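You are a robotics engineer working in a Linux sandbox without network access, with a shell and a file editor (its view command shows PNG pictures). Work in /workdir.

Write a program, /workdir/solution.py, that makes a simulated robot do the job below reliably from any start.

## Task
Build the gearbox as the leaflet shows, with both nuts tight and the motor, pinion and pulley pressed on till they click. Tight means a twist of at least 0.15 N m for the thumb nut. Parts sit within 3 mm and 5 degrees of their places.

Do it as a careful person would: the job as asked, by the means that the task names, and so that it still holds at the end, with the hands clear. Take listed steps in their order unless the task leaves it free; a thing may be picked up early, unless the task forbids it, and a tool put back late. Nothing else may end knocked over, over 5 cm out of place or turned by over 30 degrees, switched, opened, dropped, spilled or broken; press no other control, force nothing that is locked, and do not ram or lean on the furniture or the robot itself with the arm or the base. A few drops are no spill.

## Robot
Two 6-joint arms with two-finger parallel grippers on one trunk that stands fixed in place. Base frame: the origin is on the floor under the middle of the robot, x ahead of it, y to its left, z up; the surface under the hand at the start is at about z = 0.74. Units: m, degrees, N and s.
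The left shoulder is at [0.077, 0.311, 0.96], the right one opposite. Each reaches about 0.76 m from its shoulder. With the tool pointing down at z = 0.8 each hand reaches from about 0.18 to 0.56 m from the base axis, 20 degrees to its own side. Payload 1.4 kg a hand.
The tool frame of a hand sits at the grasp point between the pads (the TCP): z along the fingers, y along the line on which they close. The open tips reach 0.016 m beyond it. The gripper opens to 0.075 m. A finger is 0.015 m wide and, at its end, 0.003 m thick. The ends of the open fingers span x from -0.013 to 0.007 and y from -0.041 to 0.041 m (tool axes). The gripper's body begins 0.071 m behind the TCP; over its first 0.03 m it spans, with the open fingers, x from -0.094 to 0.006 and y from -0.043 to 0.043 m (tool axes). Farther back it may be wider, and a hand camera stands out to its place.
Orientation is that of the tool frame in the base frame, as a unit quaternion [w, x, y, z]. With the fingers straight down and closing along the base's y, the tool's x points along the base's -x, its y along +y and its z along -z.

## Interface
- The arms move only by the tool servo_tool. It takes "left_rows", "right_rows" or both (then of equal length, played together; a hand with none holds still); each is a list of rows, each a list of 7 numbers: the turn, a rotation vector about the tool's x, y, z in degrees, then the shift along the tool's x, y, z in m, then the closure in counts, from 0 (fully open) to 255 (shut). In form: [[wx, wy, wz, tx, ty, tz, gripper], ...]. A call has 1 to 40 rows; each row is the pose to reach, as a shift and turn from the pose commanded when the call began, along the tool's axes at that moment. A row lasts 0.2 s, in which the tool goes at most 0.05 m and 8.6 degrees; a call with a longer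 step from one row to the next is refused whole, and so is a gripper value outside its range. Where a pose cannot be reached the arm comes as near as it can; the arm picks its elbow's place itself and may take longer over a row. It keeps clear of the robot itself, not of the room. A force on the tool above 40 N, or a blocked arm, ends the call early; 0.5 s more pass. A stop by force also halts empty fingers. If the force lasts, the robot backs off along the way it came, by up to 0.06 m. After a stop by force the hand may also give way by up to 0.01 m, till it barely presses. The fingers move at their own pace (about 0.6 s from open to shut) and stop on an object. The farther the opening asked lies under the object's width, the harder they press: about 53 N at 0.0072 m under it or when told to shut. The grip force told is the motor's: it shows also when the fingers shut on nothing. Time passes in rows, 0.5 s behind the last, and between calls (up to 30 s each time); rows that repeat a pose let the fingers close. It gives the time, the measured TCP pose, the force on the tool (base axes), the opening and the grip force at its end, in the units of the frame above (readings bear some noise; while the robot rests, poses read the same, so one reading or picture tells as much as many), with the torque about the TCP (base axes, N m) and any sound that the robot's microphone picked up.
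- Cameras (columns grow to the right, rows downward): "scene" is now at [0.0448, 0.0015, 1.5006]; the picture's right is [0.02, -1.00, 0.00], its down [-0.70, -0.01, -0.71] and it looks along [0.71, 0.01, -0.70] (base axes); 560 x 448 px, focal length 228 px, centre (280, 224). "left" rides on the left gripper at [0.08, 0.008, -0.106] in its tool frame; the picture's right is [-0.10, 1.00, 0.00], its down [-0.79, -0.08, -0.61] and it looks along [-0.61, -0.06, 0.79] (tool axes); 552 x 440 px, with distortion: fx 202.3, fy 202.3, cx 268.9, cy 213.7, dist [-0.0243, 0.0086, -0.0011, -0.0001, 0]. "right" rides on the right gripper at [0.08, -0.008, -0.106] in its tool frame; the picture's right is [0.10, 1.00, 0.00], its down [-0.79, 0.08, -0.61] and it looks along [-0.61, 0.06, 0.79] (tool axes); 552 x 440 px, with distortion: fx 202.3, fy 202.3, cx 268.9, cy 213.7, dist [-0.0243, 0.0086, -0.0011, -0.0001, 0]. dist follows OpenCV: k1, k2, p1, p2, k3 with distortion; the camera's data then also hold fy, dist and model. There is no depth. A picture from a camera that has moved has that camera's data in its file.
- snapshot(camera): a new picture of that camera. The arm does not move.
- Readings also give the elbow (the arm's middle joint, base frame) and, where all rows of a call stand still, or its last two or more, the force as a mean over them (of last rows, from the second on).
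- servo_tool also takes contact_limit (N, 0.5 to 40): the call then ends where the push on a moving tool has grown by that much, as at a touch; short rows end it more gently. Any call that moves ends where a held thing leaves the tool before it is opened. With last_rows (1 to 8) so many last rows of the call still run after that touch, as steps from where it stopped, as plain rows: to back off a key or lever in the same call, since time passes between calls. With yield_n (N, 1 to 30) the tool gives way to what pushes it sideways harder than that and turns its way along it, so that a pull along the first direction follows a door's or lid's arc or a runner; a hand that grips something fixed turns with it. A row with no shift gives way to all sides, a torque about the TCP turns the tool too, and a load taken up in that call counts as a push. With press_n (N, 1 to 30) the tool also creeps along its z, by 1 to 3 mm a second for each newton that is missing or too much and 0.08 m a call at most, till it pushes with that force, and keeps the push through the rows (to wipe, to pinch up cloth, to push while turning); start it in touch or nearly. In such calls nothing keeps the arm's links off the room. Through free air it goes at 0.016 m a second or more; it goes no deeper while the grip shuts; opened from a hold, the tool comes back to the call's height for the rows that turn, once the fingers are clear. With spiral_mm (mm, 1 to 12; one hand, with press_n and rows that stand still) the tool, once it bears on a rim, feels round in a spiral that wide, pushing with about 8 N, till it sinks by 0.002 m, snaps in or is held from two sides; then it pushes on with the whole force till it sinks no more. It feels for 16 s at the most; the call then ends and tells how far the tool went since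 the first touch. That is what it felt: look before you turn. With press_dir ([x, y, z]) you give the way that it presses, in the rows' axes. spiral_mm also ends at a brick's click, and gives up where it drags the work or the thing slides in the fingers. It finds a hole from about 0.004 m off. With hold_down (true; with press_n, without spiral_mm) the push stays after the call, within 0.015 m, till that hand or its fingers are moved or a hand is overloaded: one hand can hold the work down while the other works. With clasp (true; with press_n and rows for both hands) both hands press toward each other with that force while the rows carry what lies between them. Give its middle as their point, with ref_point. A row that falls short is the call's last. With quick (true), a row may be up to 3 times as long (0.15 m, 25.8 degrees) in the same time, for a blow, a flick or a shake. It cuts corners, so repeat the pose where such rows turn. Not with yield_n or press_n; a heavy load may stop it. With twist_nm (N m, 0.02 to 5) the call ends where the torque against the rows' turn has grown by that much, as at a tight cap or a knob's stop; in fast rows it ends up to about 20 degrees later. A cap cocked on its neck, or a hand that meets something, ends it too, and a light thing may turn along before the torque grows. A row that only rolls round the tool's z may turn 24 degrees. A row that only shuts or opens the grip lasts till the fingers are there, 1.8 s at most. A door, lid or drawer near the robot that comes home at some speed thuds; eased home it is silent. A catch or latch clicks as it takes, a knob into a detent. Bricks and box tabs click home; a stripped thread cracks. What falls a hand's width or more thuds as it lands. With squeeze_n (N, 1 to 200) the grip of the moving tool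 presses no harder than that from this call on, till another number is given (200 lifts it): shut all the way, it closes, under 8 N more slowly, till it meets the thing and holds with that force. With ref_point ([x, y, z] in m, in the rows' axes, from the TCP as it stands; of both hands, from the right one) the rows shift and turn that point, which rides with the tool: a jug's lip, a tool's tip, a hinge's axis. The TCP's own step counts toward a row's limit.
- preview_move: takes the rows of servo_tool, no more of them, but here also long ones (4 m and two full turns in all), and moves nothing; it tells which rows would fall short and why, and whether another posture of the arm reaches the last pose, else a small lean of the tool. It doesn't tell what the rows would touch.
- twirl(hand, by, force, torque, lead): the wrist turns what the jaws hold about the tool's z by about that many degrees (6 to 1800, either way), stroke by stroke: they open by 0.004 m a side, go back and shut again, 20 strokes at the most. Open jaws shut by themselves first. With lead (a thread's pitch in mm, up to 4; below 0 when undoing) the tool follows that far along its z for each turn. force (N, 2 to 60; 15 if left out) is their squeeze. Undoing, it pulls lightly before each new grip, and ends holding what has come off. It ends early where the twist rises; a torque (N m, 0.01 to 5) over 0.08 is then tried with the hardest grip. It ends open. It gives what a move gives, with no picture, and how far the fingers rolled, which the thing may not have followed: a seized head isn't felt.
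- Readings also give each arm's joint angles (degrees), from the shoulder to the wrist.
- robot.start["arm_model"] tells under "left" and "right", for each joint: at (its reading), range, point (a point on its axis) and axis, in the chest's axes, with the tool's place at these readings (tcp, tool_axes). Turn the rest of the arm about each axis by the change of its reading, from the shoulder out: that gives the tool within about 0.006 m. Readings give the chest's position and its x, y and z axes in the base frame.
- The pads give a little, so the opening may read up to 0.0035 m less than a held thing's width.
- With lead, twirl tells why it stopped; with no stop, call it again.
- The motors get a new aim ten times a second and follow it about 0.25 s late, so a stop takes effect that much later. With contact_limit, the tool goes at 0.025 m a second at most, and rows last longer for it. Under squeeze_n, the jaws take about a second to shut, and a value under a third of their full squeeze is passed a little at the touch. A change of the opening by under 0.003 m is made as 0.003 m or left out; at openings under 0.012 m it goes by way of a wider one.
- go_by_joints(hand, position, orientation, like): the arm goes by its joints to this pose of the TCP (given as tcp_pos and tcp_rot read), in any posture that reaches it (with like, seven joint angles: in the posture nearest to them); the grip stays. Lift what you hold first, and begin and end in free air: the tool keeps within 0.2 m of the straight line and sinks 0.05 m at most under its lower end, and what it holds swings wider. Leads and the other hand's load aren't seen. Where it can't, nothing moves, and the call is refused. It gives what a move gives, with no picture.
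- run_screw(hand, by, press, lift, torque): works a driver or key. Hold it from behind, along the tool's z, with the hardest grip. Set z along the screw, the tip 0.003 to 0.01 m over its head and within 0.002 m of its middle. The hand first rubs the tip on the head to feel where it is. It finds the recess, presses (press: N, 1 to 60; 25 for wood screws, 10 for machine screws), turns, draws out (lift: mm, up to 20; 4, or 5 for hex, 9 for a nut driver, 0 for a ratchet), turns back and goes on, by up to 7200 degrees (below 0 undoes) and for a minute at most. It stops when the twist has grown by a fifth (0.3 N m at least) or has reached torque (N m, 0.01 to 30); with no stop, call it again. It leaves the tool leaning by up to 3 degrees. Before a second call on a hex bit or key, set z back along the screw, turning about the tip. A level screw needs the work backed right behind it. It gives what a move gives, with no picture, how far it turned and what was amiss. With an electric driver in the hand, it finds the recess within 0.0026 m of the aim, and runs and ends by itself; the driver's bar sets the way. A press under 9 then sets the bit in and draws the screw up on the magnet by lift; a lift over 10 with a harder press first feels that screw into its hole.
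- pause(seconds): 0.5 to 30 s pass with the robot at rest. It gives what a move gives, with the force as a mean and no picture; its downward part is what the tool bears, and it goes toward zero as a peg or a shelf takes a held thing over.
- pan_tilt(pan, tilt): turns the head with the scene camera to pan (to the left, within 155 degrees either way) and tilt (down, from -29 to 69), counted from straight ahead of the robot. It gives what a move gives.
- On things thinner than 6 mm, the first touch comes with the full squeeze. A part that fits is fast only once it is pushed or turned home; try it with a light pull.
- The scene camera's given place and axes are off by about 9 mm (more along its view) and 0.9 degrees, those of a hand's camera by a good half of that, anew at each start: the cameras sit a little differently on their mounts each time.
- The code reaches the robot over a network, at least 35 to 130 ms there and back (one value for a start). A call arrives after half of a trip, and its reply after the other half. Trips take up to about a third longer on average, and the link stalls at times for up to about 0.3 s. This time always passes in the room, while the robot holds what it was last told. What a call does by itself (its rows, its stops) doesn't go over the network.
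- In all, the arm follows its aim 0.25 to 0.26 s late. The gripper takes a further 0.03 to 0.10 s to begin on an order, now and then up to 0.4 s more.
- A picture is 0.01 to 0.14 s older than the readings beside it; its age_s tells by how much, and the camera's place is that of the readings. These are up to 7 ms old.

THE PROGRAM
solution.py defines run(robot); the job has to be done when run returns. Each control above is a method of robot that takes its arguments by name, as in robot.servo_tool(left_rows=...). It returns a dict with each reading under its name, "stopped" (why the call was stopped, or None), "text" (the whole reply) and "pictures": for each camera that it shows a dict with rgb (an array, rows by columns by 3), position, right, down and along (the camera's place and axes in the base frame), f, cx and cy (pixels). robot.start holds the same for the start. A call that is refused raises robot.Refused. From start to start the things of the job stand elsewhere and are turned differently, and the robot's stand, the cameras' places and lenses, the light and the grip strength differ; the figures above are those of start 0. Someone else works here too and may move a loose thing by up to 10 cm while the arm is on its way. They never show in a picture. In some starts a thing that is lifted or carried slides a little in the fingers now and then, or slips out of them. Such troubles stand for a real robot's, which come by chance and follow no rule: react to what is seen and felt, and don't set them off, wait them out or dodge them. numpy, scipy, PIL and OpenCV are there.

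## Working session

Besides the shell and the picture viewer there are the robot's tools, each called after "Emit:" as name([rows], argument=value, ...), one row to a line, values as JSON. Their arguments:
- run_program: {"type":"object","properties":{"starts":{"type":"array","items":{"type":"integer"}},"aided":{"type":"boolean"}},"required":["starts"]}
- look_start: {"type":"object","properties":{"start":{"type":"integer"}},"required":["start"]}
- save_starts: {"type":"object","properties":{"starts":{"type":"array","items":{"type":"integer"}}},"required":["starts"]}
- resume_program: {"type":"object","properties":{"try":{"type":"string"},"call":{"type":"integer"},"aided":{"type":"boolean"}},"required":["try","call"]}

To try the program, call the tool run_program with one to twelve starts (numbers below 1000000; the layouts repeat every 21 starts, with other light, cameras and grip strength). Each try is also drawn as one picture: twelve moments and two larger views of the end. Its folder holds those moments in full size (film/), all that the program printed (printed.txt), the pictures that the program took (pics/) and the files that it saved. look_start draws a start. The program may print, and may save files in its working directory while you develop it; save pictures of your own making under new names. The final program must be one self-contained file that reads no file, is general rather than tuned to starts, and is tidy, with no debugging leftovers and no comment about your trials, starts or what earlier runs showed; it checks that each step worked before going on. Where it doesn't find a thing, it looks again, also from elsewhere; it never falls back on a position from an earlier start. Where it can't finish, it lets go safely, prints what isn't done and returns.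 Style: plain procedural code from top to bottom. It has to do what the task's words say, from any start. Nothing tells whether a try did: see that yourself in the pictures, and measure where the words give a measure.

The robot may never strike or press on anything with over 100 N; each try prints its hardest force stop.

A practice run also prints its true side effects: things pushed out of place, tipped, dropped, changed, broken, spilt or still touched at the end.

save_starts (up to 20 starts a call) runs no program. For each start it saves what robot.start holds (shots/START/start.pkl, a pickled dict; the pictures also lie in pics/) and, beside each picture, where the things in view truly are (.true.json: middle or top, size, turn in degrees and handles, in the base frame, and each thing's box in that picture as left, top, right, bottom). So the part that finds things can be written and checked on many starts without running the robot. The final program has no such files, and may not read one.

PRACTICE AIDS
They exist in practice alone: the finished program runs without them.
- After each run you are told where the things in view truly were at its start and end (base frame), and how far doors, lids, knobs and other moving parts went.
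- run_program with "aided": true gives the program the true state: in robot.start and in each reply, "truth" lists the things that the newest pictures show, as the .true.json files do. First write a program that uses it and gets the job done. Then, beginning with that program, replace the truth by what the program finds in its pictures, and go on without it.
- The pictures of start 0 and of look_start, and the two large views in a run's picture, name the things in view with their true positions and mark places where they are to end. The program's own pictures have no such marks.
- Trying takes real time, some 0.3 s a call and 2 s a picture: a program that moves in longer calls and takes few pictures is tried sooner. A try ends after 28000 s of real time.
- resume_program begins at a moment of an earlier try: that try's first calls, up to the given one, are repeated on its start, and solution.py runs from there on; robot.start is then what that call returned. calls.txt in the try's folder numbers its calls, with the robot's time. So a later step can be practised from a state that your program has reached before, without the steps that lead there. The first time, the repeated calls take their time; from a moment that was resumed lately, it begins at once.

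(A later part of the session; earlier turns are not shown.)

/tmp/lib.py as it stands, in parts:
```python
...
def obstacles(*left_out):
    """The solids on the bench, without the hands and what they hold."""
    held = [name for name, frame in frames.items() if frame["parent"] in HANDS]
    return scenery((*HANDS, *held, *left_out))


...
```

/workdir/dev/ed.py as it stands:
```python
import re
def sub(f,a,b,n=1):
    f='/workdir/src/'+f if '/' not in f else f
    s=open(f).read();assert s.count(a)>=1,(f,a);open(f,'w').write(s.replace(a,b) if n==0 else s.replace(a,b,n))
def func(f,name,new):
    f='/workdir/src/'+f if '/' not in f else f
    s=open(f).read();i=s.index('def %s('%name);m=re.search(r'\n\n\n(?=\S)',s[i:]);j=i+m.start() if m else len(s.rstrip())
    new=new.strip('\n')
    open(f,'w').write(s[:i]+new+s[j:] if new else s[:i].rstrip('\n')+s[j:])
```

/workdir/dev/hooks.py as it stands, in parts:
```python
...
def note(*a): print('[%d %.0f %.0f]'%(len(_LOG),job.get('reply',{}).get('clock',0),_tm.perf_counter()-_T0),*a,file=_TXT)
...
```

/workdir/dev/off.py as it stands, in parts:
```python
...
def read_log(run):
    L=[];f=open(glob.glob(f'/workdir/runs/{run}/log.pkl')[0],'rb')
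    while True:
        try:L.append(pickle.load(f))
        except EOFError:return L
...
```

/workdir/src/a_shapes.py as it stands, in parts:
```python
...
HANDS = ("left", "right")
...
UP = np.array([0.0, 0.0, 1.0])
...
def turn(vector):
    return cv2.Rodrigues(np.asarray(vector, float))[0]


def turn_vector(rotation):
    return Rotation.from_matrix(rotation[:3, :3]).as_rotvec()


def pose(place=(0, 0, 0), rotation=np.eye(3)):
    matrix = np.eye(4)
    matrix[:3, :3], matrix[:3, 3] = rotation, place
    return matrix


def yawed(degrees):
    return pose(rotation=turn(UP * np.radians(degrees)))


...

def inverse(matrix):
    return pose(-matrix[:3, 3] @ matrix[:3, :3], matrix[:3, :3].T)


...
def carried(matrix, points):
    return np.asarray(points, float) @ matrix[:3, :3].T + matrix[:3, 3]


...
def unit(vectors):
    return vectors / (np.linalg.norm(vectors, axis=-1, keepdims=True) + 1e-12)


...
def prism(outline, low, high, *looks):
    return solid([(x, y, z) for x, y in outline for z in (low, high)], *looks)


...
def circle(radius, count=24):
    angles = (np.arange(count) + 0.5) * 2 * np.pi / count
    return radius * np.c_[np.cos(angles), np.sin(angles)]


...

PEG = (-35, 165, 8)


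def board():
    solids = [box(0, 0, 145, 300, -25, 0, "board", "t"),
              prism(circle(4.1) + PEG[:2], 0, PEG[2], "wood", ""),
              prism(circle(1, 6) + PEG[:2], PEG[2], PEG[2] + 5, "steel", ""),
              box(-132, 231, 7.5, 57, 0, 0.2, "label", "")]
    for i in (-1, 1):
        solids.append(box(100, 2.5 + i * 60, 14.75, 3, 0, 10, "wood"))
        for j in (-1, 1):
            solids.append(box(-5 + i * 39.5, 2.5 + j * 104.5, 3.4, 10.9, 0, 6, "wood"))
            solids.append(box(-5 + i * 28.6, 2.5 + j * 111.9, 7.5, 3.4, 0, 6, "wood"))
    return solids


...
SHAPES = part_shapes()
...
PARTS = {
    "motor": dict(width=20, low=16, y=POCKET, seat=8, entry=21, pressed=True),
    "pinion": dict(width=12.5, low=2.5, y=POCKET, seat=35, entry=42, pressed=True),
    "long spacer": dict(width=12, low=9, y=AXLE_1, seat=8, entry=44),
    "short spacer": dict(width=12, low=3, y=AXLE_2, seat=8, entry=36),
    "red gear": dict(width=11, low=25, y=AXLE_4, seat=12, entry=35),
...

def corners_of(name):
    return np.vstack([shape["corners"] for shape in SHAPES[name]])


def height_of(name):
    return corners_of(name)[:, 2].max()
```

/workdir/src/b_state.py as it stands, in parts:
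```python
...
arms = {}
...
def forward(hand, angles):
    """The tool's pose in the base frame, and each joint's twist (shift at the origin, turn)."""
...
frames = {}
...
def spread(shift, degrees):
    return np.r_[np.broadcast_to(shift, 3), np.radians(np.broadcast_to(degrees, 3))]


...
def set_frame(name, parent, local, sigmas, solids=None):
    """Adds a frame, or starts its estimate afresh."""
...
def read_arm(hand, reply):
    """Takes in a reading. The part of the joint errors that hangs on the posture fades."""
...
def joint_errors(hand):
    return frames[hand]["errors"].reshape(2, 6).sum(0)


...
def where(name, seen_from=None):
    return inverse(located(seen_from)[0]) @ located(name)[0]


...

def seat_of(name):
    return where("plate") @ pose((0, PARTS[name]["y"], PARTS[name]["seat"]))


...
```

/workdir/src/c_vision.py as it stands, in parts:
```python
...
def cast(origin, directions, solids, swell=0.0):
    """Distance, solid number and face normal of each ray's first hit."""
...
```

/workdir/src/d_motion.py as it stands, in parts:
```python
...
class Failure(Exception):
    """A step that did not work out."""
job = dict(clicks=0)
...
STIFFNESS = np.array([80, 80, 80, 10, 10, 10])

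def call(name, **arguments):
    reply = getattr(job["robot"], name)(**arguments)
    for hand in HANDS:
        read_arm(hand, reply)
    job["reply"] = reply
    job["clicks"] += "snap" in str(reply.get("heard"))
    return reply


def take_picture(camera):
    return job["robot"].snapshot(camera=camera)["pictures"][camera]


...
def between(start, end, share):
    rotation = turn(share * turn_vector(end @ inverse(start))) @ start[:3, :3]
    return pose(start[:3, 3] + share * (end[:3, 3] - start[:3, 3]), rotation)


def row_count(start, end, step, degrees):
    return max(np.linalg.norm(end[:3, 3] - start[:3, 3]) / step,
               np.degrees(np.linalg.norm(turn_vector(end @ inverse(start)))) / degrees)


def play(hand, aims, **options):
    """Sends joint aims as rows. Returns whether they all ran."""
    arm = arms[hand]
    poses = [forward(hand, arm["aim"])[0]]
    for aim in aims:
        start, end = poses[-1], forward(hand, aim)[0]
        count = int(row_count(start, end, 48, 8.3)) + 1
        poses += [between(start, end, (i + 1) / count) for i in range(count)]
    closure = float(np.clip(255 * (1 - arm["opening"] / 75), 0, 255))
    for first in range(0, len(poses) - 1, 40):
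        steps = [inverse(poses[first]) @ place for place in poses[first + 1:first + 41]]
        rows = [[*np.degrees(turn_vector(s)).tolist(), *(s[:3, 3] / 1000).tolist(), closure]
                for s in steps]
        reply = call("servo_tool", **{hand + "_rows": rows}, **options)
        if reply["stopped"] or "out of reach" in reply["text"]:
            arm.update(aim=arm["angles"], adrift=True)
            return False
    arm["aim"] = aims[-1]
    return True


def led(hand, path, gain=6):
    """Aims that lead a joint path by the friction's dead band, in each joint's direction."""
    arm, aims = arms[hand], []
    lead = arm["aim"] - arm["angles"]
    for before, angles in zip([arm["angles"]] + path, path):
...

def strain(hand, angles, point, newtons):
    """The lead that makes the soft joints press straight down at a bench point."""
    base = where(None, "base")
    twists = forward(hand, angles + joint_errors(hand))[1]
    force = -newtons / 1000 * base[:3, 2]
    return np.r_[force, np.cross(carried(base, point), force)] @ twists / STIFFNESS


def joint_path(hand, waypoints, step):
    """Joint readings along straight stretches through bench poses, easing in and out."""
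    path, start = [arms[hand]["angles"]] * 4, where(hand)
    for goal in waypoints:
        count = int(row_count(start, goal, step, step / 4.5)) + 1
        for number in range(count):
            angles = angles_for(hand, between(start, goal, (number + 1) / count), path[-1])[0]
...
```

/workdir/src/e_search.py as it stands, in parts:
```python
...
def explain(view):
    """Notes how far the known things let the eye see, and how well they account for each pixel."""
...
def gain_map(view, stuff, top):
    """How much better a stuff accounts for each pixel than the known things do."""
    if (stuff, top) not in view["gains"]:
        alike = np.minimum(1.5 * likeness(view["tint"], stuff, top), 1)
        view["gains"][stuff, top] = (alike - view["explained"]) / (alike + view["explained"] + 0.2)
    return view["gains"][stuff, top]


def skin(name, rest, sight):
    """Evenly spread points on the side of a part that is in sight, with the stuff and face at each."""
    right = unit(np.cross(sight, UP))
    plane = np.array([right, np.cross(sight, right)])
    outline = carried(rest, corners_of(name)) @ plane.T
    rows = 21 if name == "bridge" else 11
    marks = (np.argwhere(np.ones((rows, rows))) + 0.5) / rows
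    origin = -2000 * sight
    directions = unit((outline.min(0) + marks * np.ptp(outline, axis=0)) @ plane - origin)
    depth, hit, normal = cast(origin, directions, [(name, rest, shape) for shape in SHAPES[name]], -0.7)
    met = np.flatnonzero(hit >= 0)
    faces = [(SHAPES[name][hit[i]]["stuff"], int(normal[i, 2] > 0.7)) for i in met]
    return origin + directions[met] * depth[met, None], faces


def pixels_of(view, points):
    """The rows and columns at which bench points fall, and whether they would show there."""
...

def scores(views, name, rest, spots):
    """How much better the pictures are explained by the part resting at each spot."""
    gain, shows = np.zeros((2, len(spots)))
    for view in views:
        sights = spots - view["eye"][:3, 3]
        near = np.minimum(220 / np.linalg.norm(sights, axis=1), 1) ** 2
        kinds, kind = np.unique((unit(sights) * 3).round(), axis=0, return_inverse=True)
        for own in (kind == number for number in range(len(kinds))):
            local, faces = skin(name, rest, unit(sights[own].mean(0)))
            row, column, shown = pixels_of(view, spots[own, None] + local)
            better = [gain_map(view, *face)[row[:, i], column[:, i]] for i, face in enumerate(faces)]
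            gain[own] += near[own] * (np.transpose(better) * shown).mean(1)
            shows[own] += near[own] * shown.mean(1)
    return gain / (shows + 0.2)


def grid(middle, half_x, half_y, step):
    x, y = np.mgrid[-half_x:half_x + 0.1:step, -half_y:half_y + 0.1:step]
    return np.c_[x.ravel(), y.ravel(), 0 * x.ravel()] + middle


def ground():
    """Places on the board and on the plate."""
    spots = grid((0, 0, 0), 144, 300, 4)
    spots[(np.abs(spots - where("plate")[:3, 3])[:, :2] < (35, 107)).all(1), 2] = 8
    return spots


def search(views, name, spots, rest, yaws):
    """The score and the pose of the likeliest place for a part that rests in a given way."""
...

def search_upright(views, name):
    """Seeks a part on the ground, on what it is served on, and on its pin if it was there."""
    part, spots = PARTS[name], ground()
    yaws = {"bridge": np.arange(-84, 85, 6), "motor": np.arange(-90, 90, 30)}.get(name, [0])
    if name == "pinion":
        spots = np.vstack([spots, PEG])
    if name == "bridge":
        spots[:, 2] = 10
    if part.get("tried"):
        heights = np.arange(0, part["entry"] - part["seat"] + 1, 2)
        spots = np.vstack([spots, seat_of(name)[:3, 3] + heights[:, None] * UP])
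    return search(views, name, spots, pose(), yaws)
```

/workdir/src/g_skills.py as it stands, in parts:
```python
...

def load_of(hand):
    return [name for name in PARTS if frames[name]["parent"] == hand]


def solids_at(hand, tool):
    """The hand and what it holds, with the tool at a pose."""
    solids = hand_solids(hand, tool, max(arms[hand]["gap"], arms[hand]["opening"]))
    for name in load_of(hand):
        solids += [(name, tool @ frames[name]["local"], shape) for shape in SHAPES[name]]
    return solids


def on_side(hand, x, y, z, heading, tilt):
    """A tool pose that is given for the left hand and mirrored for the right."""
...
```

```bash
cd /workdir/dev; python3 ref.py 012_start2 68 90 v 2>&1 | cut -c1-250; awk -F'[][ ]' '$2>=68 && $2<=86' ../runs/012_start2/dev.txt | cut -c1-200
```

```text
          refit ('right',) first sleeve 0.69 82 [ 0.73 82.  ] [0.12 0.09 0.  ]
70 left ok  0.81/238 0.76/125 moved [ 0.72  1.09 -0.27] eye z 134 
71 right ok  0.79/230 0.93/308 moved [-1.66  0.8  -2.18] eye z 55 1
73 right ok  0.69/177 0.88/272 moved [-1.92  0.03 -0.38] eye z 47 1
77 right ok  0.66/169 0.81/363 moved [-1.52 -0.74 -1.86] eye z 66 1 ('bridge', '0.95/231', 'err [ 0.29  0.2  -0.36] tilt 0 yaw -90.0')
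          look failed right 0.02 (np.float64(0.2849652675093063), 440) [-1.45 -0.17 -1.96] 1.3051514573776357
          look failed right 0.02 (np.float64(0.2849652675093063), 440) [-1.45 -0.17 -1.96] 1.3051514573776357
          look failed right 0.5 (np.float64(0.35831481109618035), 439) [ 2.31 -0.43  2.26] 0.6174473920869242
          refit ('right', 'left') bridge 0.68 278 [  0.68 279.  ] [ 0.05  0.   -0.03]
79 right ok  0.87/228 0.82/198 moved [18.96  6.91 24.87] eye z 117 1 ('bridge', '0.91/218', 'err [14.5   7.79 20.87] tilt 0 yaw -90.0')
80 left ok  0.81/264 0.77/127 moved [ 0.14 -0.26  0.46] eye z 133 1 ('bridge', '0.13/61', 'err [14.5   7.79 20.87] tilt 0 yaw -90.0')
          look failed right 0.02 (np.float64(0.1956600219692436), 449) [-1.27 -0.79 -3.88] 2.4729991881690516
          look failed right 0.02 (np.float64(0.1956600219692436), 449) [-1.27 -0.79 -3.88] 2.4729991881690516
          look failed right 0.5 (np.float64(0.3195847891259581), 446) [ -6.51   0.38 -14.89] 2.895184595390003
          look failed right 1 (np.float64(0.09084902002961527), 645) [ 52.15 -46.85  26.67] 7.35730801763308
          look failed left 0.02 (np.float64(0.4546443232828372), 377) [-0.08 -0.08  0.06] 0.5223777118689882
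          look failed left 0.02 (np.float64(0.4546443232828372), 377) [-0.08 -0.08  0.06] 0.5223777118689882
          look failed left 0.5 (np.float64(0.46853185935191866), 368) [-0.1  -0.03  0.28] 0.6358871366953162
          look failed left 1 (np.float64(0.4554477153712652), 376) [-0.06 -0.05  0.3 ] 0.435217236490425
86 right BAD 0.14/317 0.05/328 moved [0. 0. 0.] eye z 104 0 ('bridge', '0.28/178', 'err [12.21  4.24 10.37] tilt 69 yaw -88.0')
87 left BAD 0.66/248 0.09/128 moved [0. 0. 0.] eye z 132 0 ('bridge', '0.38/57', 'err [12.21  4.24 10.37] tilt 69 yaw -88.0')
          look failed right 0.02 (np.float64(0.11820447399140416), 443) [ 0.15 -1.98 -2.5 ] 2.150772001861578
          look failed right 0.02 (np.float64(0.11820447399140416), 443) [ 0.15 -1.98 -2.5 ] 2.150772001861578
          look failed right 0.5 (np.float64(0.3102170604098889), 437) [ -6.83   0.56 -14.15] 2.545929855486547
          look failed right 1 (np.float64(0.11800453288143128), 642) [ 47.65 -45.94  16.85] 6.550928857574874
          look failed left 0.02 (np.float64(0.4837939431329285), 382) [-0.18  0.    0.02] 0.7147610957372433
          look failed left 0.02 (np.float64(0.4837939431329285), 382) [-0.18  0.    0.02] 0.7147610957372433
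          look failed left 0.5 (np.float64(0.4710566895037647), 382) [-0.04 -0.05  0.3 ] 1.1184273441508277
          look failed left 1 (np.float64(0.4715541220290116), 381) [ 0.   -0.1   0.33] 0.7682603829712629
89 right BAD 0.12/328 0.12/314 moved [0. 0. 0.] eye z 103 0 ('bridge', '0.24/179', 'err [11.62  4.05 10.02] tilt 69 yaw -88.0')
90 left BAD 0.67/252 0.10/129 moved [0. 0. 0.] eye z 132 0 ('bridge', '0.59/58', 'err [11.62  4.05 10.02] tilt 69 yaw -88.0')
[68 125 460]    watch (array([-48.03, 192.46, 107.88]), np.float64(35.0))
[73 131 476]    settle [ 1.16 -0.15 -3.75]
[74 133 481]    settle [-0.53 -0.33 -0.6 ]
[74 133 481] pick [99.97  2.7   9.9 ] off [0.53 0.33 0.6 ]
[75 134 489] gap 20.9 59.5
[78 139 508]    watch (array([-48.03, 192.46, 107.88]), np.float64(35.0))
[79 139 510]    look failed right 0 [0.3  0.19] [293. 162.]
[79 139 510]    look failed right 1 [0.43 0.12] [283. 160.]
[80 139 523]       unseen left [('bridge', 0.2, 49.0)]
[80 139 523]    refit left bridge [ 0.18 49.  ] [ 0.32 -0.   -0.15]
[80 139 524]    refit left bridge [ 0.18 49.  ] [-1.2  -0.    1.39]
[80 139 524]    held [1, -1] [21.82  6.94 36.18] tilt [-2.7  -1.12] yaw -0.5 in hand [ 3.74  0.86 16.96] 44.9 err [14.48  8.23 20.67] tilt 0 yaw -90.0
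[80 139 524]    settle [-21.1   -6.7  -15.77]
[81 144 547]    settle [ -9.27  -4.31 -14.53]
[82 145 561]    settle [ -3.84  -2.32 -12.76]
[84 150 600]    down [ 9.74  7.75 20.44] F [0.6, -1.3, 9.8] M [0.03, -0.2, -0.16] lead [0.51 3.95 2.52 6.71 1.16 1.22] gap 19.1 60.2
[85 153 636]    wiggle [ 5.5   2.26 19.68] F [2.2, 2.3, 2.9] M [-0.18, -0.13, 0.14] lead [-0.18  1.01  1.03  4.66  0.11  1.68] gap 4.1 60.0
[86 153 640]    look failed right 0 [0.17 0.07] [276. 166.]
[86 153 640]    look failed right 1 [0.17 0.06] [283. 192.]
[86 153 640]    look failed right 2 [0.19 0.05] [302. 346.]
[86 153 641]       unseen right [('motor', 0.24, 50.0), ('pinion', 0.11, 27.0), ('long spacer', 0.0, 30.0), ('blue gear', 0.11, 72.0), ('white gear', 0.08, 60.0), ('first sleeve', 0.0, 28.0), ('second
```

```bash
cd /workdir; grep -l "press_n" runs/*/solution.py | head; grep -h "press_n" dev/*.py | cut -c1-200 | head; for s in 3 4 9 11; do echo "- $s"; grep "=====\|press\|HEARD\|STOP\|LEFT pulley\|LEFT motor" runs/012_start$s/dev.txt | grep -v "spacer\|gear\|nut" | cut -c1-175; done
```

```text
- 3
[42 73 263] ===== pulley right 31 29.999999999999996 30
[56 97 345]    press 7 [-0.88  0.09 -0.47] F [-0.1, 0.2, 5.4] M [-0.02, -0.02, 0.05] lead [-0.04  2.39  1.86  3.06 -0.02 -0.15] gap 35.0 55.8
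[57 98 354]    press 11 [-1.29 -0.7  -2.  ] F [-2.4, -0.6, 9.5] M [-0.03, 0.0, -0.01] lead [0.05 3.77 2.74 5.04 0.12 0.  ] gap 35.0 56.3
[58 98 363] HEARD snap
[58 99 363]    press 15 [-2.87 -1.47 -5.19] F [-4.5, -2.7, 12.9] M [0.03, -0.07, -0.02] lead [ 0.03  5.09  3.41  7.1   0.04 -0.18] gap 35.0 56.1
[65 104 397] LEFT pulley [1, 1] [-0.22  0.01  0.27] [-0.21 -0.07] clicks 1 err [-0.47 -0.05  0.27] tilt 0 yaw -90.0
- 4
[15 19 75] ===== motor left 26 -20.0 2.5
[34 62 244]    press 7 [-0.63  1.14  0.73] F [-3.1, 0.5, 5.7] M [0.05, -0.05, 0.04] lead [ 0.03  2.38  1.94  1.74 -0.13  0.19] gap 18.4 57.9
[35 63 252]    press 11 [-1.13  1.23 -0.26] F [3.0, -1.8, 10.7] M [-0.02, 0.05, -0.05] lead [ 0.02  3.88  2.5   3.5  -0.19  0.18] gap 18.4 58.5
[36 63 261] HEARD snap
[36 64 261]    press 15 [-2.99  1.42 -2.35] F [-2.5, 1.6, 13.9] M [-0.04, -0.06, -0.05] lead [-0.04  5.08  3.46  4.66 -0.26  0.1 ] gap 18.4 58.4
[43 70 301] LEFT motor [1, 1] [-0.03  0.33  0.22] [ 0.15 -0.24] clicks 1 err [-0.2  -0.77  0.22] tilt 0 yaw -90.0
[43 70 304] ===== pinion left 26 -20.0 -30
[60 98 413]    press 7 [-0.69  1.55  0.26] F [0.2, -0.6, 7.4] M [0.0, -0.02, -0.01] lead [ 0.01  2.77  0.92  3.01 -0.11 -0.08] gap 9.8 58.3
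[61 99 421]    press 11 [-1.13  2.   -0.73] F [1.1, -0.2, 11.2] M [0.07, 0.0, -0.01] lead [ 0.    4.14  1.77  4.57 -0.11 -0.09] gap 9.8 58.4
[62 99 430] HEARD snap
[62 100 430]    press 15 [-1.91  3.   -2.74] F [1.1, -0.9, 12.3] M [0.0, 0.0, 0.0] lead [ 0.09  5.48  2.44  6.27  0.06 -0.01] gap 9.8 58.2
[212 321 1397] ===== pulley right 36 29.999999999999996 30
[229 353 1529]    press 7 [-1.21 -0.95 -0.07] F [1.8, 2.2, 6.6] M [0.01, -0.02, -0.05] lead [ 0.04  2.69  1.81  4.14  0.24 -0.07] gap 34.8 57.9
[230 354 1537]    press 11 [-2.52 -2.23 -1.78] F [-2.8, -1.4, 9.8] M [0.03, -0.08, -0.03] lead [ 0.08  4.2   2.64  6.55  0.21 -0.06] gap 34.8 57.5
[231 355 1545]    press 15 [-4.   -2.25 -3.6 ] F [-0.5, -0.3, 13.0] M [0.05, -0.09, 0.02] lead [-0.05  5.56  3.71  8.82 -0.03 -0.17] gap 34.8 58.0
[232 355 1557] HEARD snap
[232 355 1557] STOP stopped in row 2 (right hand): the arm was blocked; the commanded pose is now the measured one []
[232 356 1557]    press 19 [-0.19  0.57  0.18] F [0.1, -0.4, 1.9] M [0.05, -0.06, 0.05] lead [0. 0. 0. 0. 0. 0.] gap 34.8 58.1
[239 361 1589] LEFT pulley [1, 1] [ 0.14 -0.06  0.2 ] [0.11 0.03] clicks 1 err [-0.27 -0.78  0.2 ] tilt 0 yaw -91.0
- 9
[38 63 224] ===== pulley right 36 29.999999999999996 30
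[53 89 350]    press 7 [-1.49 -0.03 -0.4 ] F [3.1, 1.2, 6.7] M [-0.06, -0.02, -0.01] lead [-0.1   2.57  1.89  3.86 -0.2  -0.03] gap 35.0 56.7
[54 90 358]    press 11 [-2.01 -0.3  -1.69] F [0.7, 0.4, 11.7] M [-0.06, -0.12, -0.05] lead [-0.13  4.03  2.78  6.47 -0.3  -0.03] gap 35.0 57.4
[55 91 368]    press 15 [-3.51 -1.96 -3.72] F [-3.5, -1.2, 13.9] M [-0.08, -0.16, -0.06] lead [ 0.    5.6   3.41  9.   -0.12  0.13] gap 35.0 57.0
[56 91 380] STOP stopped in row 2 (right hand): the arm was blocked; the commanded pose is now the measured one []
[56 93 380]    press 19 [0.56 1.37 1.59] F [-2.4, -0.9, 1.9] M [0.04, -0.04, 0.0] lead [0. 0. 0. 0. 0. 0.] gap 35.0 57.6
[67 103 458] LEFT pulley [1, 1] [-0.16 -0.08  1.54] [-0.04  0.09] clicks 0 err [-0.31 -1.09  0.54] tilt 0 yaw -90.0
- 11
[19 37 111] ===== motor left 26 -10.0 -2.5
[39 71 261]    press 7 [-1.51  0.52  0.92] F [-0.8, 1.2, 6.7] M [0.01, -0.07, 0.0] lead [ 0.03  2.88  0.94  2.56 -0.16 -0.03] gap 18.2 60.4
[40 72 269]    press 11 [-2.37  0.23 -0.08] F [-2.7, 0.9, 8.8] M [-0.04, -0.08, -0.02] lead [-0.03  4.3   1.65  4.06 -0.32 -0.09] gap 18.2 59.7
[41 73 278]    press 15 [-3.03 -0.51 -1.18] F [3.2, -1.0, 14.7] M [0.02, -0.01, -0.02] lead [-0.08  5.66  2.45  5.56 -0.34 -0.06] gap 18.2 59.9
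[42 74 286]    press 19 [-5.04  0.64 -2.26] F [-1.3, 1.0, 18.7] M [0.0, -0.11, -0.01] lead [-0.06  6.92  3.56  6.3  -0.52  0.03] gap 18.2 60.1
[43 75 296]    press 23 [-6.94  2.31 -4.94] F [-1.6, -0.5, 20.8] M [0.01, -0.08, 0.02] lead [ 0.03  8.34  3.94  7.87 -0.68 -0.02] gap 18.2 60.3
[44 75 306] HEARD snap
[44 76 306]    press 27 [-8.31  1.64 -7.03] F [1.1, -0.6, 26.2] M [-0.04, -0.11, 0.03] lead [-0.06  9.51  4.9   9.15 -0.76 -0.03] gap 18.2 60.3
[51 82 351] LEFT motor [1, 1] [0.07 0.15 0.2 ] [-0.36 -0.03] clicks 1 err [0.73 0.18 0.2 ] tilt 0 yaw -90.0
[51 82 355] ===== pinion left 26 -20.0 -30
[69 112 485]    press 7 [-0.01  1.24 -0.07] F [0.6, 0.7, 6.8] M [0.02, -0.01, -0.01] lead [0.06 2.35 1.68 2.44 0.13 0.15] gap 9.9 59.3
[70 113 495]    press 11 [-0.84  1.85 -1.17] F [-3.9, 1.9, 10.9] M [-0.04, -0.05, 0.0] lead [0.12 3.61 2.75 3.64 0.28 0.17] gap 9.9 60.3
[71 113 504] HEARD snap
[71 114 504]    press 15 [-2.13  1.57 -3.15] F [1.7, -0.8, 14.2] M [-0.01, -0.09, -0.02] lead [-0.01  5.16  2.99  5.74  0.2   0.07] gap 9.9 59.4
[223 339 1510] ===== pulley right 36 29.999999999999996 30
[242 372 1642]    press 7 [-0.85 -1.65 -0.66] F [-6.0, -3.8, 5.5] M [-0.01, -0.09, -0.02] lead [0.09 2.52 2.1  3.73 0.01 0.03] gap 35.0 59.9
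[243 373 1651]    press 11 [-2.52 -1.07 -1.67] F [0.3, 1.0, 10.0] M [0.05, -0.04, 0.0] lead [-0.04  4.07  2.95  6.25  0.    0.01] gap 35.0 60.4
[244 374 1660]    press 15 [-4.01 -2.17 -3.57] F [1.3, 0.8, 14.0] M [0.06, -0.06, 0.03] lead [0.02 5.68 3.5  8.98 0.1  0.1 ] gap 35.0 60.0
[245 374 1675] STOP stopped in row 2 (right hand): the arm was blocked; the commanded pose is now the measured one []
[245 375 1675]    press 19 [0.97 0.14 1.47] F [-0.5, 1.1, 2.3] M [0.02, -0.02, 0.0] lead [0. 0. 0. 0. 0. 0.] gap 35.0 59.2
[252 380 1706] LEFT pulley [1, 1] [ 0.23 -0.05  1.43] [0.01 0.12] clicks 0 err [-0.17 -0.75  0.43] tilt 0 yaw -90.0
```

```bash
cd /workdir/dev; python3 - <<'E'
from off import *
L=read_log('012_start11')
for i in (243,244):
    print(L[i][0],np.round(L[i][1]['right_rows'],3).tolist());print(L[i][2]['text'][:900]);print({k:v for k,v in L[i][2].items() if k not in('text','truth','pictures') and 'left' not in k})
E
tail -5 ../runs/012_start11/calls.txt; cat ../runs/012_start11/printed.txt | tail -20; grep -l "blocked" ../runs/*/dev.txt ../runs/*/printed.txt
```

```text
servo_tool [[0.071, 5.136, -0.1, 0.028, -0.0, 0.009, 255.0], [0.071, 5.136, -0.1, 0.028, -0.0, 0.009, 255.0]]
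clock: 373.9
left_tcp_pos: [0.5048, 0.1238, 0.843]
left_tcp_rot: [0.356, -0.036, 0.934, 0.009]
left_ft_force: [-0.9, 1.6, 2.2]
left_moment: [-0.02, 0.02, -0.05]
left_finger_gap: 0.0749
left_finger_force: 0.1
left_joint angles: [26.2, 29.6, 0.0, 106.4, 6.3, 109.3, 24.0]
left_elbow: [0.1949, 0.2341, 1.1899]
right_tcp_pos: [0.5351, -0.017, 0.8361]
right_tcp_rot: [0.303, -0.244, 0.918, 0.079]
right_ft_force: [1.3, 0.8, 14.0]
right_moment: [0.06, -0.06, 0.03]
right_finger_gap: 0.035
right_finger_force: 60.0
right_joint angles: [31.0, 45.8, 0.0, 78.4, 19.3, 91.0, 1.0]
right_elbow: [0.239, -0.192, 1.144]
right joints allow a turn about the tool's z of: [120.0, -120.0]
chest position: [-0.0003, -0.0002, 0.9601]
chest axes: [[1.0, 0.0, 0.0002], [0.0, 1.0, 0.0], [-0.0002, 0.0, 1.0]]
head pan, tilt: [0.0, 50.0]
{'stopped': None, 'clock': 373.9, 'right_tcp_pos': [0.5351, -0.017, 0.8361], 'right_tcp_rot': [0.303, -0.244, 0.918, 0.079], 'right_ft_force': [1.3, 0.8, 14.0], 'right_moment': [0.06, -0.06, 0.03], 'right_finger_gap': 0.035, 'right_finger_force': 60.0, 'right_joint angles': [31.0, 45.8, 0.0, 78.4, 19.3, 91.0, 1.0], 'right_elbow': [0.239, -0.192, 1.144], "right joints allow a turn about the tool's z of": [120.0, -120.0], 'chest position': [-0.0003, -0.0002, 0.9601], 'chest axes': [[1.0, 0.0, 0.0002], [0.0, 1.0, 0.0], [-0.0002, 0.0, 1.0]], 'head pan, tilt': [0.0, 50.0], 'wall': 8.47035111600053}
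servo_tool [[0.072, 5.137, -0.098, 0.027, -0.0, 0.009, 255.0], [0.072, 5.137, -0.098, 0.027, -0.0, 0.009, 255.0]]
clock: 375.4
left_tcp_pos: [0.505, 0.1241, 0.8432]
left_tcp_rot: [0.356, -0.036, 0.934, 0.009]
left_ft_force: [0.8, 0.2, 0.2]
left_moment: [0.02, 0.01, 0.01]
left_finger_gap: 0.0749
left_finger_force: 0.1
left_joint angles: [26.1, 29.6, 0.0, 106.4, 6.3, 109.3, 24.0]
left_elbow: [0.1949, 0.2341, 1.1899]
right_tcp_pos: [0.5397, -0.0149, 0.8411]
right_tcp_rot: [0.313, -0.242, 0.915, 0.081]
right_ft_force: [-0.5, 1.1, 2.3]
right_moment: [0.02, -0.02, 0.0]
right_finger_gap: 0.035
right_finger_force: 59.2
right_joint angles: [31.0, 45.7, 0.0, 78.1, 18.5, 91.1, 1.0]
right_elbow: [0.2391, -0.193, 1.1439]
right joints allow a turn about the tool's z of: [120.0, -120.0]
chest position: [-0.0002, -0.0002, 0.9601]
chest axes: [[1.0, 0.0, 0.0001], [0.0, 1.0, 0.0], [-0.0001, 0.0, 1.0]]
head pan, tilt: [0.0, 50.0]
stops so far: 1
stopped in row 2 (right hand): the arm was blocked; the commanded pose is
{'stopped': 'stopped in row 2 (right hand): the arm was blocked; the commanded pose is now the measured one', 'clock': 375.4, 'right_tcp_pos': [0.5397, -0.0149, 0.8411], 'right_tcp_rot': [0.313, -0.242, 0.915, 0.081], 'right_ft_force': [-0.5, 1.1, 2.3], 'right_moment': [0.02, -0.02, 0.0], 'right_finger_gap': 0.035, 'right_finger_force': 59.2, 'right_joint angles': [31.0, 45.7, 0.0, 78.1, 18.5, 91.1, 1.0], 'right_elbow': [0.2391, -0.193, 1.1439], "right joints allow a turn about the tool's z of": [120.0, -120.0], 'chest position': [-0.0002, -0.0002, 0.9601], 'chest axes': [[1.0, 0.0, 0.0001], [0.0, 1.0, 0.0], [-0.0001, 0.0, 1.0]], 'head pan, tilt': [0.0, 50.0], 'stops so far': 1, 'stopped in row 2 (right hand)': 'the arm was blocked; the commanded pose is now the measured one',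 'wall': 14.760459029999765}
247 377.0 s snapshot
248 378.3 s servo_tool
249 380.1 s servo_tool
250 380.2 s snapshot
251 380.7 s snapshot
../runs/009_start1/dev.txt
../runs/011_start1/dev.txt
../runs/012_start11/dev.txt
../runs/012_start4/dev.txt
../runs/012_start5/dev.txt
../runs/012_start9/dev.txt
```

```bash
cd /workdir; python3 - <<'E'
import sys;sys.path.insert(0,'/workdir/dev')
from ed import *
# ---- shapes
sub('a_shapes.py','''def inverse(''','''def tipping_of(place):
    return np.degrees(np.arccos(np.clip(place[2, 2], -1, 1)))


def inverse(''')
sub('a_shapes.py','"motor": dict(width=20','"motor": dict(width=15')
sub('a_shapes.py','''

def corners_of(''','''
# The degrees by which each part may lie tipped over, and the parts whose two ends are alike.
RESTS = dict.fromkeys(PARTS, (0, 90))
RESTS.update({"red gear": (0, 115.5), "blue gear": (0, 30, 90, 180), "yellow gear": (0, 33, 90, 180),
              "white gear": (0, 38, 90, 180), "bridge": (0,),
              "first nut": (0, 90, 180), "second nut": (0, 90, 180)})
EITHER_WAY = ("pinion", "long spacer", "short spacer", "first sleeve", "second sleeve", "pulley")


def corners_of(''')
s=open('src/a_shapes.py').read()
s=s.replace('''    return corners_of(name)[:, 2].max()
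''','''    return corners_of(name)[:, 2].max()


def middle_of(name, place):
    return carried(place, (0, 0, height_of(name) / 2))


def resting(name, rotation):
    """A part's pose when it is turned so, with its middle over the origin and touching the ground."""
    x, y, _ = middle_of(name, pose(rotation=rotation))
    return pose((-x, -y, -(corners_of(name) @ rotation[2]).min()), rotation)
''')
s=s.replace('''PEG = (-35, 165, 8)


''','').replace('''              prism(circle(4.1) + PEG[:2], 0, PEG[2], "wood", ""),
              prism(circle(1, 6) + PEG[:2], PEG[2], PEG[2] + 5, "steel", ""),
''','''              prism(circle(4.1) + (-35, 165), 0, 8, "wood", ""),
''')
open('src/a_shapes.py','w').write(s)

# ---- motion
func('d_motion.py','call','''
def call(name, **arguments):
    try:
        reply = getattr(job["robot"], name)(**arguments)
    except job["robot"].Refused as refusal:
        raise Failure(f"{name} was refused ({refusal})") from refusal
    for hand in HANDS:
        read_arm(hand, reply)
    job["reply"] = reply
    job["clicks"] += "snap" in str(reply.get("heard"))
    return reply
''')
func('d_motion.py','play','''
def play(hand, aims, **options):
    """Sends joint aims as rows. Returns whether they all ran."""
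    arm, stride = arms[hand], 3 if options.get("quick") else 1
    poses = [forward(hand, arm["aim"])[0]]
    for aim in aims:
        start, end = poses[-1], forward(hand, aim)[0]
        count = int(row_count(start, end, 48, 8.3) / stride) + 1
        poses += [between(start, end, (i + 1) / count) for i in range(count)]
    closure = float(np.clip(255 * (1 - arm["opening"] / 75), 0, 255))
    for first in range(0, len(poses) - 1, 40):
        steps = [inverse(poses[first]) @ place for place in poses[first + 1:first + 41]]
        rows = [[*np.degrees(turn_vector(s)).tolist(), *(s[:3, 3] / 1000).tolist(), closure]
                for s in steps]
        reply = call("servo_tool", **{hand + "_rows": rows}, **options)
        ran = not reply["stopped"] and "out of reach" not in reply["text"]
        arm.update(aim=aims[-1] if ran else arm["angles"], adrift=arm["adrift"] or not ran)
        for name in load_of(hand):
            if arm["gap"] < 0.6 * arm["held gap"] or "left the tool" in str(reply["stopped"]):
                lose(name)
                raise Failure(f"the {name} has slipped out")
        if not ran:
            return False
    return True
''')
func('d_motion.py','strain','''
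def strain(hand, angles, point, newtons):
    """The lead that makes the soft joints press down at a bench point.

    A hard push is slanted along the fingers, which spares the weak wrist."""
    base = where(None, "base")
    tool, twists = forward(hand, angles + joint_errors(hand))
    for slant in np.linspace(0, 0.36, 7):
        force = newtons / 1000 * (slant * unit(tool[:3, 2] * (1, 1, 0)) - base[:3, 2])
        lead = np.r_[force, np.cross(carried(base, point), force)] @ twists / STIFFNESS
        if np.abs(lead[3:]).max() < np.radians(8.5):
            break
    return lead
''')
sub('b_state.py','''def seat_of(''','''def load_of(hand):
    return [name for name in PARTS if frames[name]["parent"] == hand]


def lose(name):
    frames[name].update(parent=None, solids=[])


def known(name):
    return bool(frames[name]["solids"])


def seat_of(''')
func('g_skills.py','load_of','');func('g_skills.py','lose','')

# ---- search
func('e_search.py','skin','''
def skin(name, rest, sight):
    """Evenly spread points on the side of a part that is in sight, the stuff and face at each,
    and the area that they cover."""
    right = unit(np.cross(sight, UP))
    plane = np.array([right, np.cross(sight, right)])
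    outline = carried(rest, corners_of(name)) @ plane.T
    rows, sides = 21 if name == "bridge" else 11, np.ptp(outline, axis=0)
    marks = (np.argwhere(np.ones((rows, rows))) + 0.5) / rows
    origin = -2000 * sight
    directions = unit((outline.min(0) + marks * sides) @ plane - origin)
    depth, hit, normal = cast(origin, directions, [(name, rest, shape) for shape in SHAPES[name]], -0.7)
    met = np.flatnonzero(hit >= 0)
    faces = [(SHAPES[name][hit[i]]["stuff"], int(normal[i, 2] > 0.7)) for i in met]
    return origin + directions[met] * depth[met, None], faces, sides.prod() * len(met) / rows ** 2
''')
func('e_search.py','scores','''
def scores(views, name, rest, spots):
    """How much better the pictures are explained by the part resting at each spot."""
    gain, shows = np.zeros((2, len(spots)))
    for view in views:
        sights = spots - view["eye"][:3, 3]
        near = np.minimum(220 / np.linalg.norm(sights, axis=1), 2) ** 2
        kinds, kind = np.unique((unit(sights) * 3).round(), axis=0, return_inverse=True)
        for own in (kind == number for number in range(len(kinds))):
            sight = unit(sights[own].mean(0) + 1e-6)
            local, faces, area = skin(name, rest, sight)
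            size = area / skin(name, pose(), sight)[2] if tipping_of(rest) > 1 else 1
            row, column, shown = pixels_of(view, spots[own, None] + local)
            better = [gain_map(view, *face)[row[:, i], column[:, i]] for i, face in enumerate(faces)]
            gain[own] += near[own] * size * (np.transpose(better) * shown).mean(1)
            shows[own] += near[own] * shown.mean(1)
    return gain / (shows + 0.2)
''')
func('e_search.py','ground','''
def ground():
    """Places on the board and on top of what is known to stand on it."""
    sky = 1e5 * UP
    directions = unit(grid((0, 0, 0), 144, 298, 4) - sky)
    return sky + directions * cast(sky, directions, obstacles())[0][:, None]
''')
func('e_search.py','search_upright','''
def seek(views, name, spots, rests):
    """The score and the pose of the likeliest place for a part, tipped by any of some angles."""
    part, found = PARTS[name], []
    for view in views:
        explain(view)
    for degrees in rests:
        yaws = np.arange(0, 360, 20) if degrees % 180 else [0]
        if degrees == 0:
            yaws = {"bridge": np.arange(-84, 85, 6), "motor": np.arange(-90, 90, 30)}.get(name, yaws)
        for level in [spots * (1, 1, 0) + UP * z for z in (0, 10)] if name == "bridge" else [spots]:
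            found.append(search(views, name, level, resting(name, turn((np.radians(degrees), 0, 0))), yaws))
    if part["tried"]:
        heights = np.arange(part["entry"] - part["seat"] + 1)[:, None]
        score, place = search(views, name, seat_of(name)[:3, 3] + heights * UP, yawed(90 * (name == "motor")), [0])
        found.append((1.2 * score, place))
    note('   seek', name, [(round(s, 2), int(tipping_of(p)), middle_of(name, p).round().tolist()) for s, p in found])
    return max(found, key=lambda pair: pair[0])


def put_in_mind(name, place):
    """Enters a part that was found into the filter."""
    if tipping_of(place) > 1:
        sigmas = spread((2.5, 2.5, 1), (3, 3, 10))
    elif name == "bridge":
        sigmas = spread((2.5, 2.5, 1.5), (1.5 * PARTS[name]["tried"], 0, 2))
    else:
        sigmas = spread((2.5, 2.5, 1.5 * (place[2, 3] > 1)), (0, 0, 15 * (name == "motor")))
    set_frame(name, None, place, sigmas, SHAPES[name])
''')
E
sed -n 1,12p src/g_skills.py; grep -n "min(500" src/e_search.py
```

```text
# ---------------------------------------------------------------- looking and travelling

def look(hand):
    """Takes a picture with a hand's camera and corrects the filter by it.

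    A picture that does not fit, as when the arm still sways, is taken again under more doubt."""
    for degrees in (0.02, 0.02, 0.5, 1):
        view, memory = make_view(hand, take_picture(hand)), remembered()
        doubt(hand, np.repeat([0, np.radians(degrees)], 6))
        before, slopes = relative(hand, None)
117:    spots = spots[np.argsort(-hints)[:max(1, min(500, (hints > 0.1).sum()))]]
```

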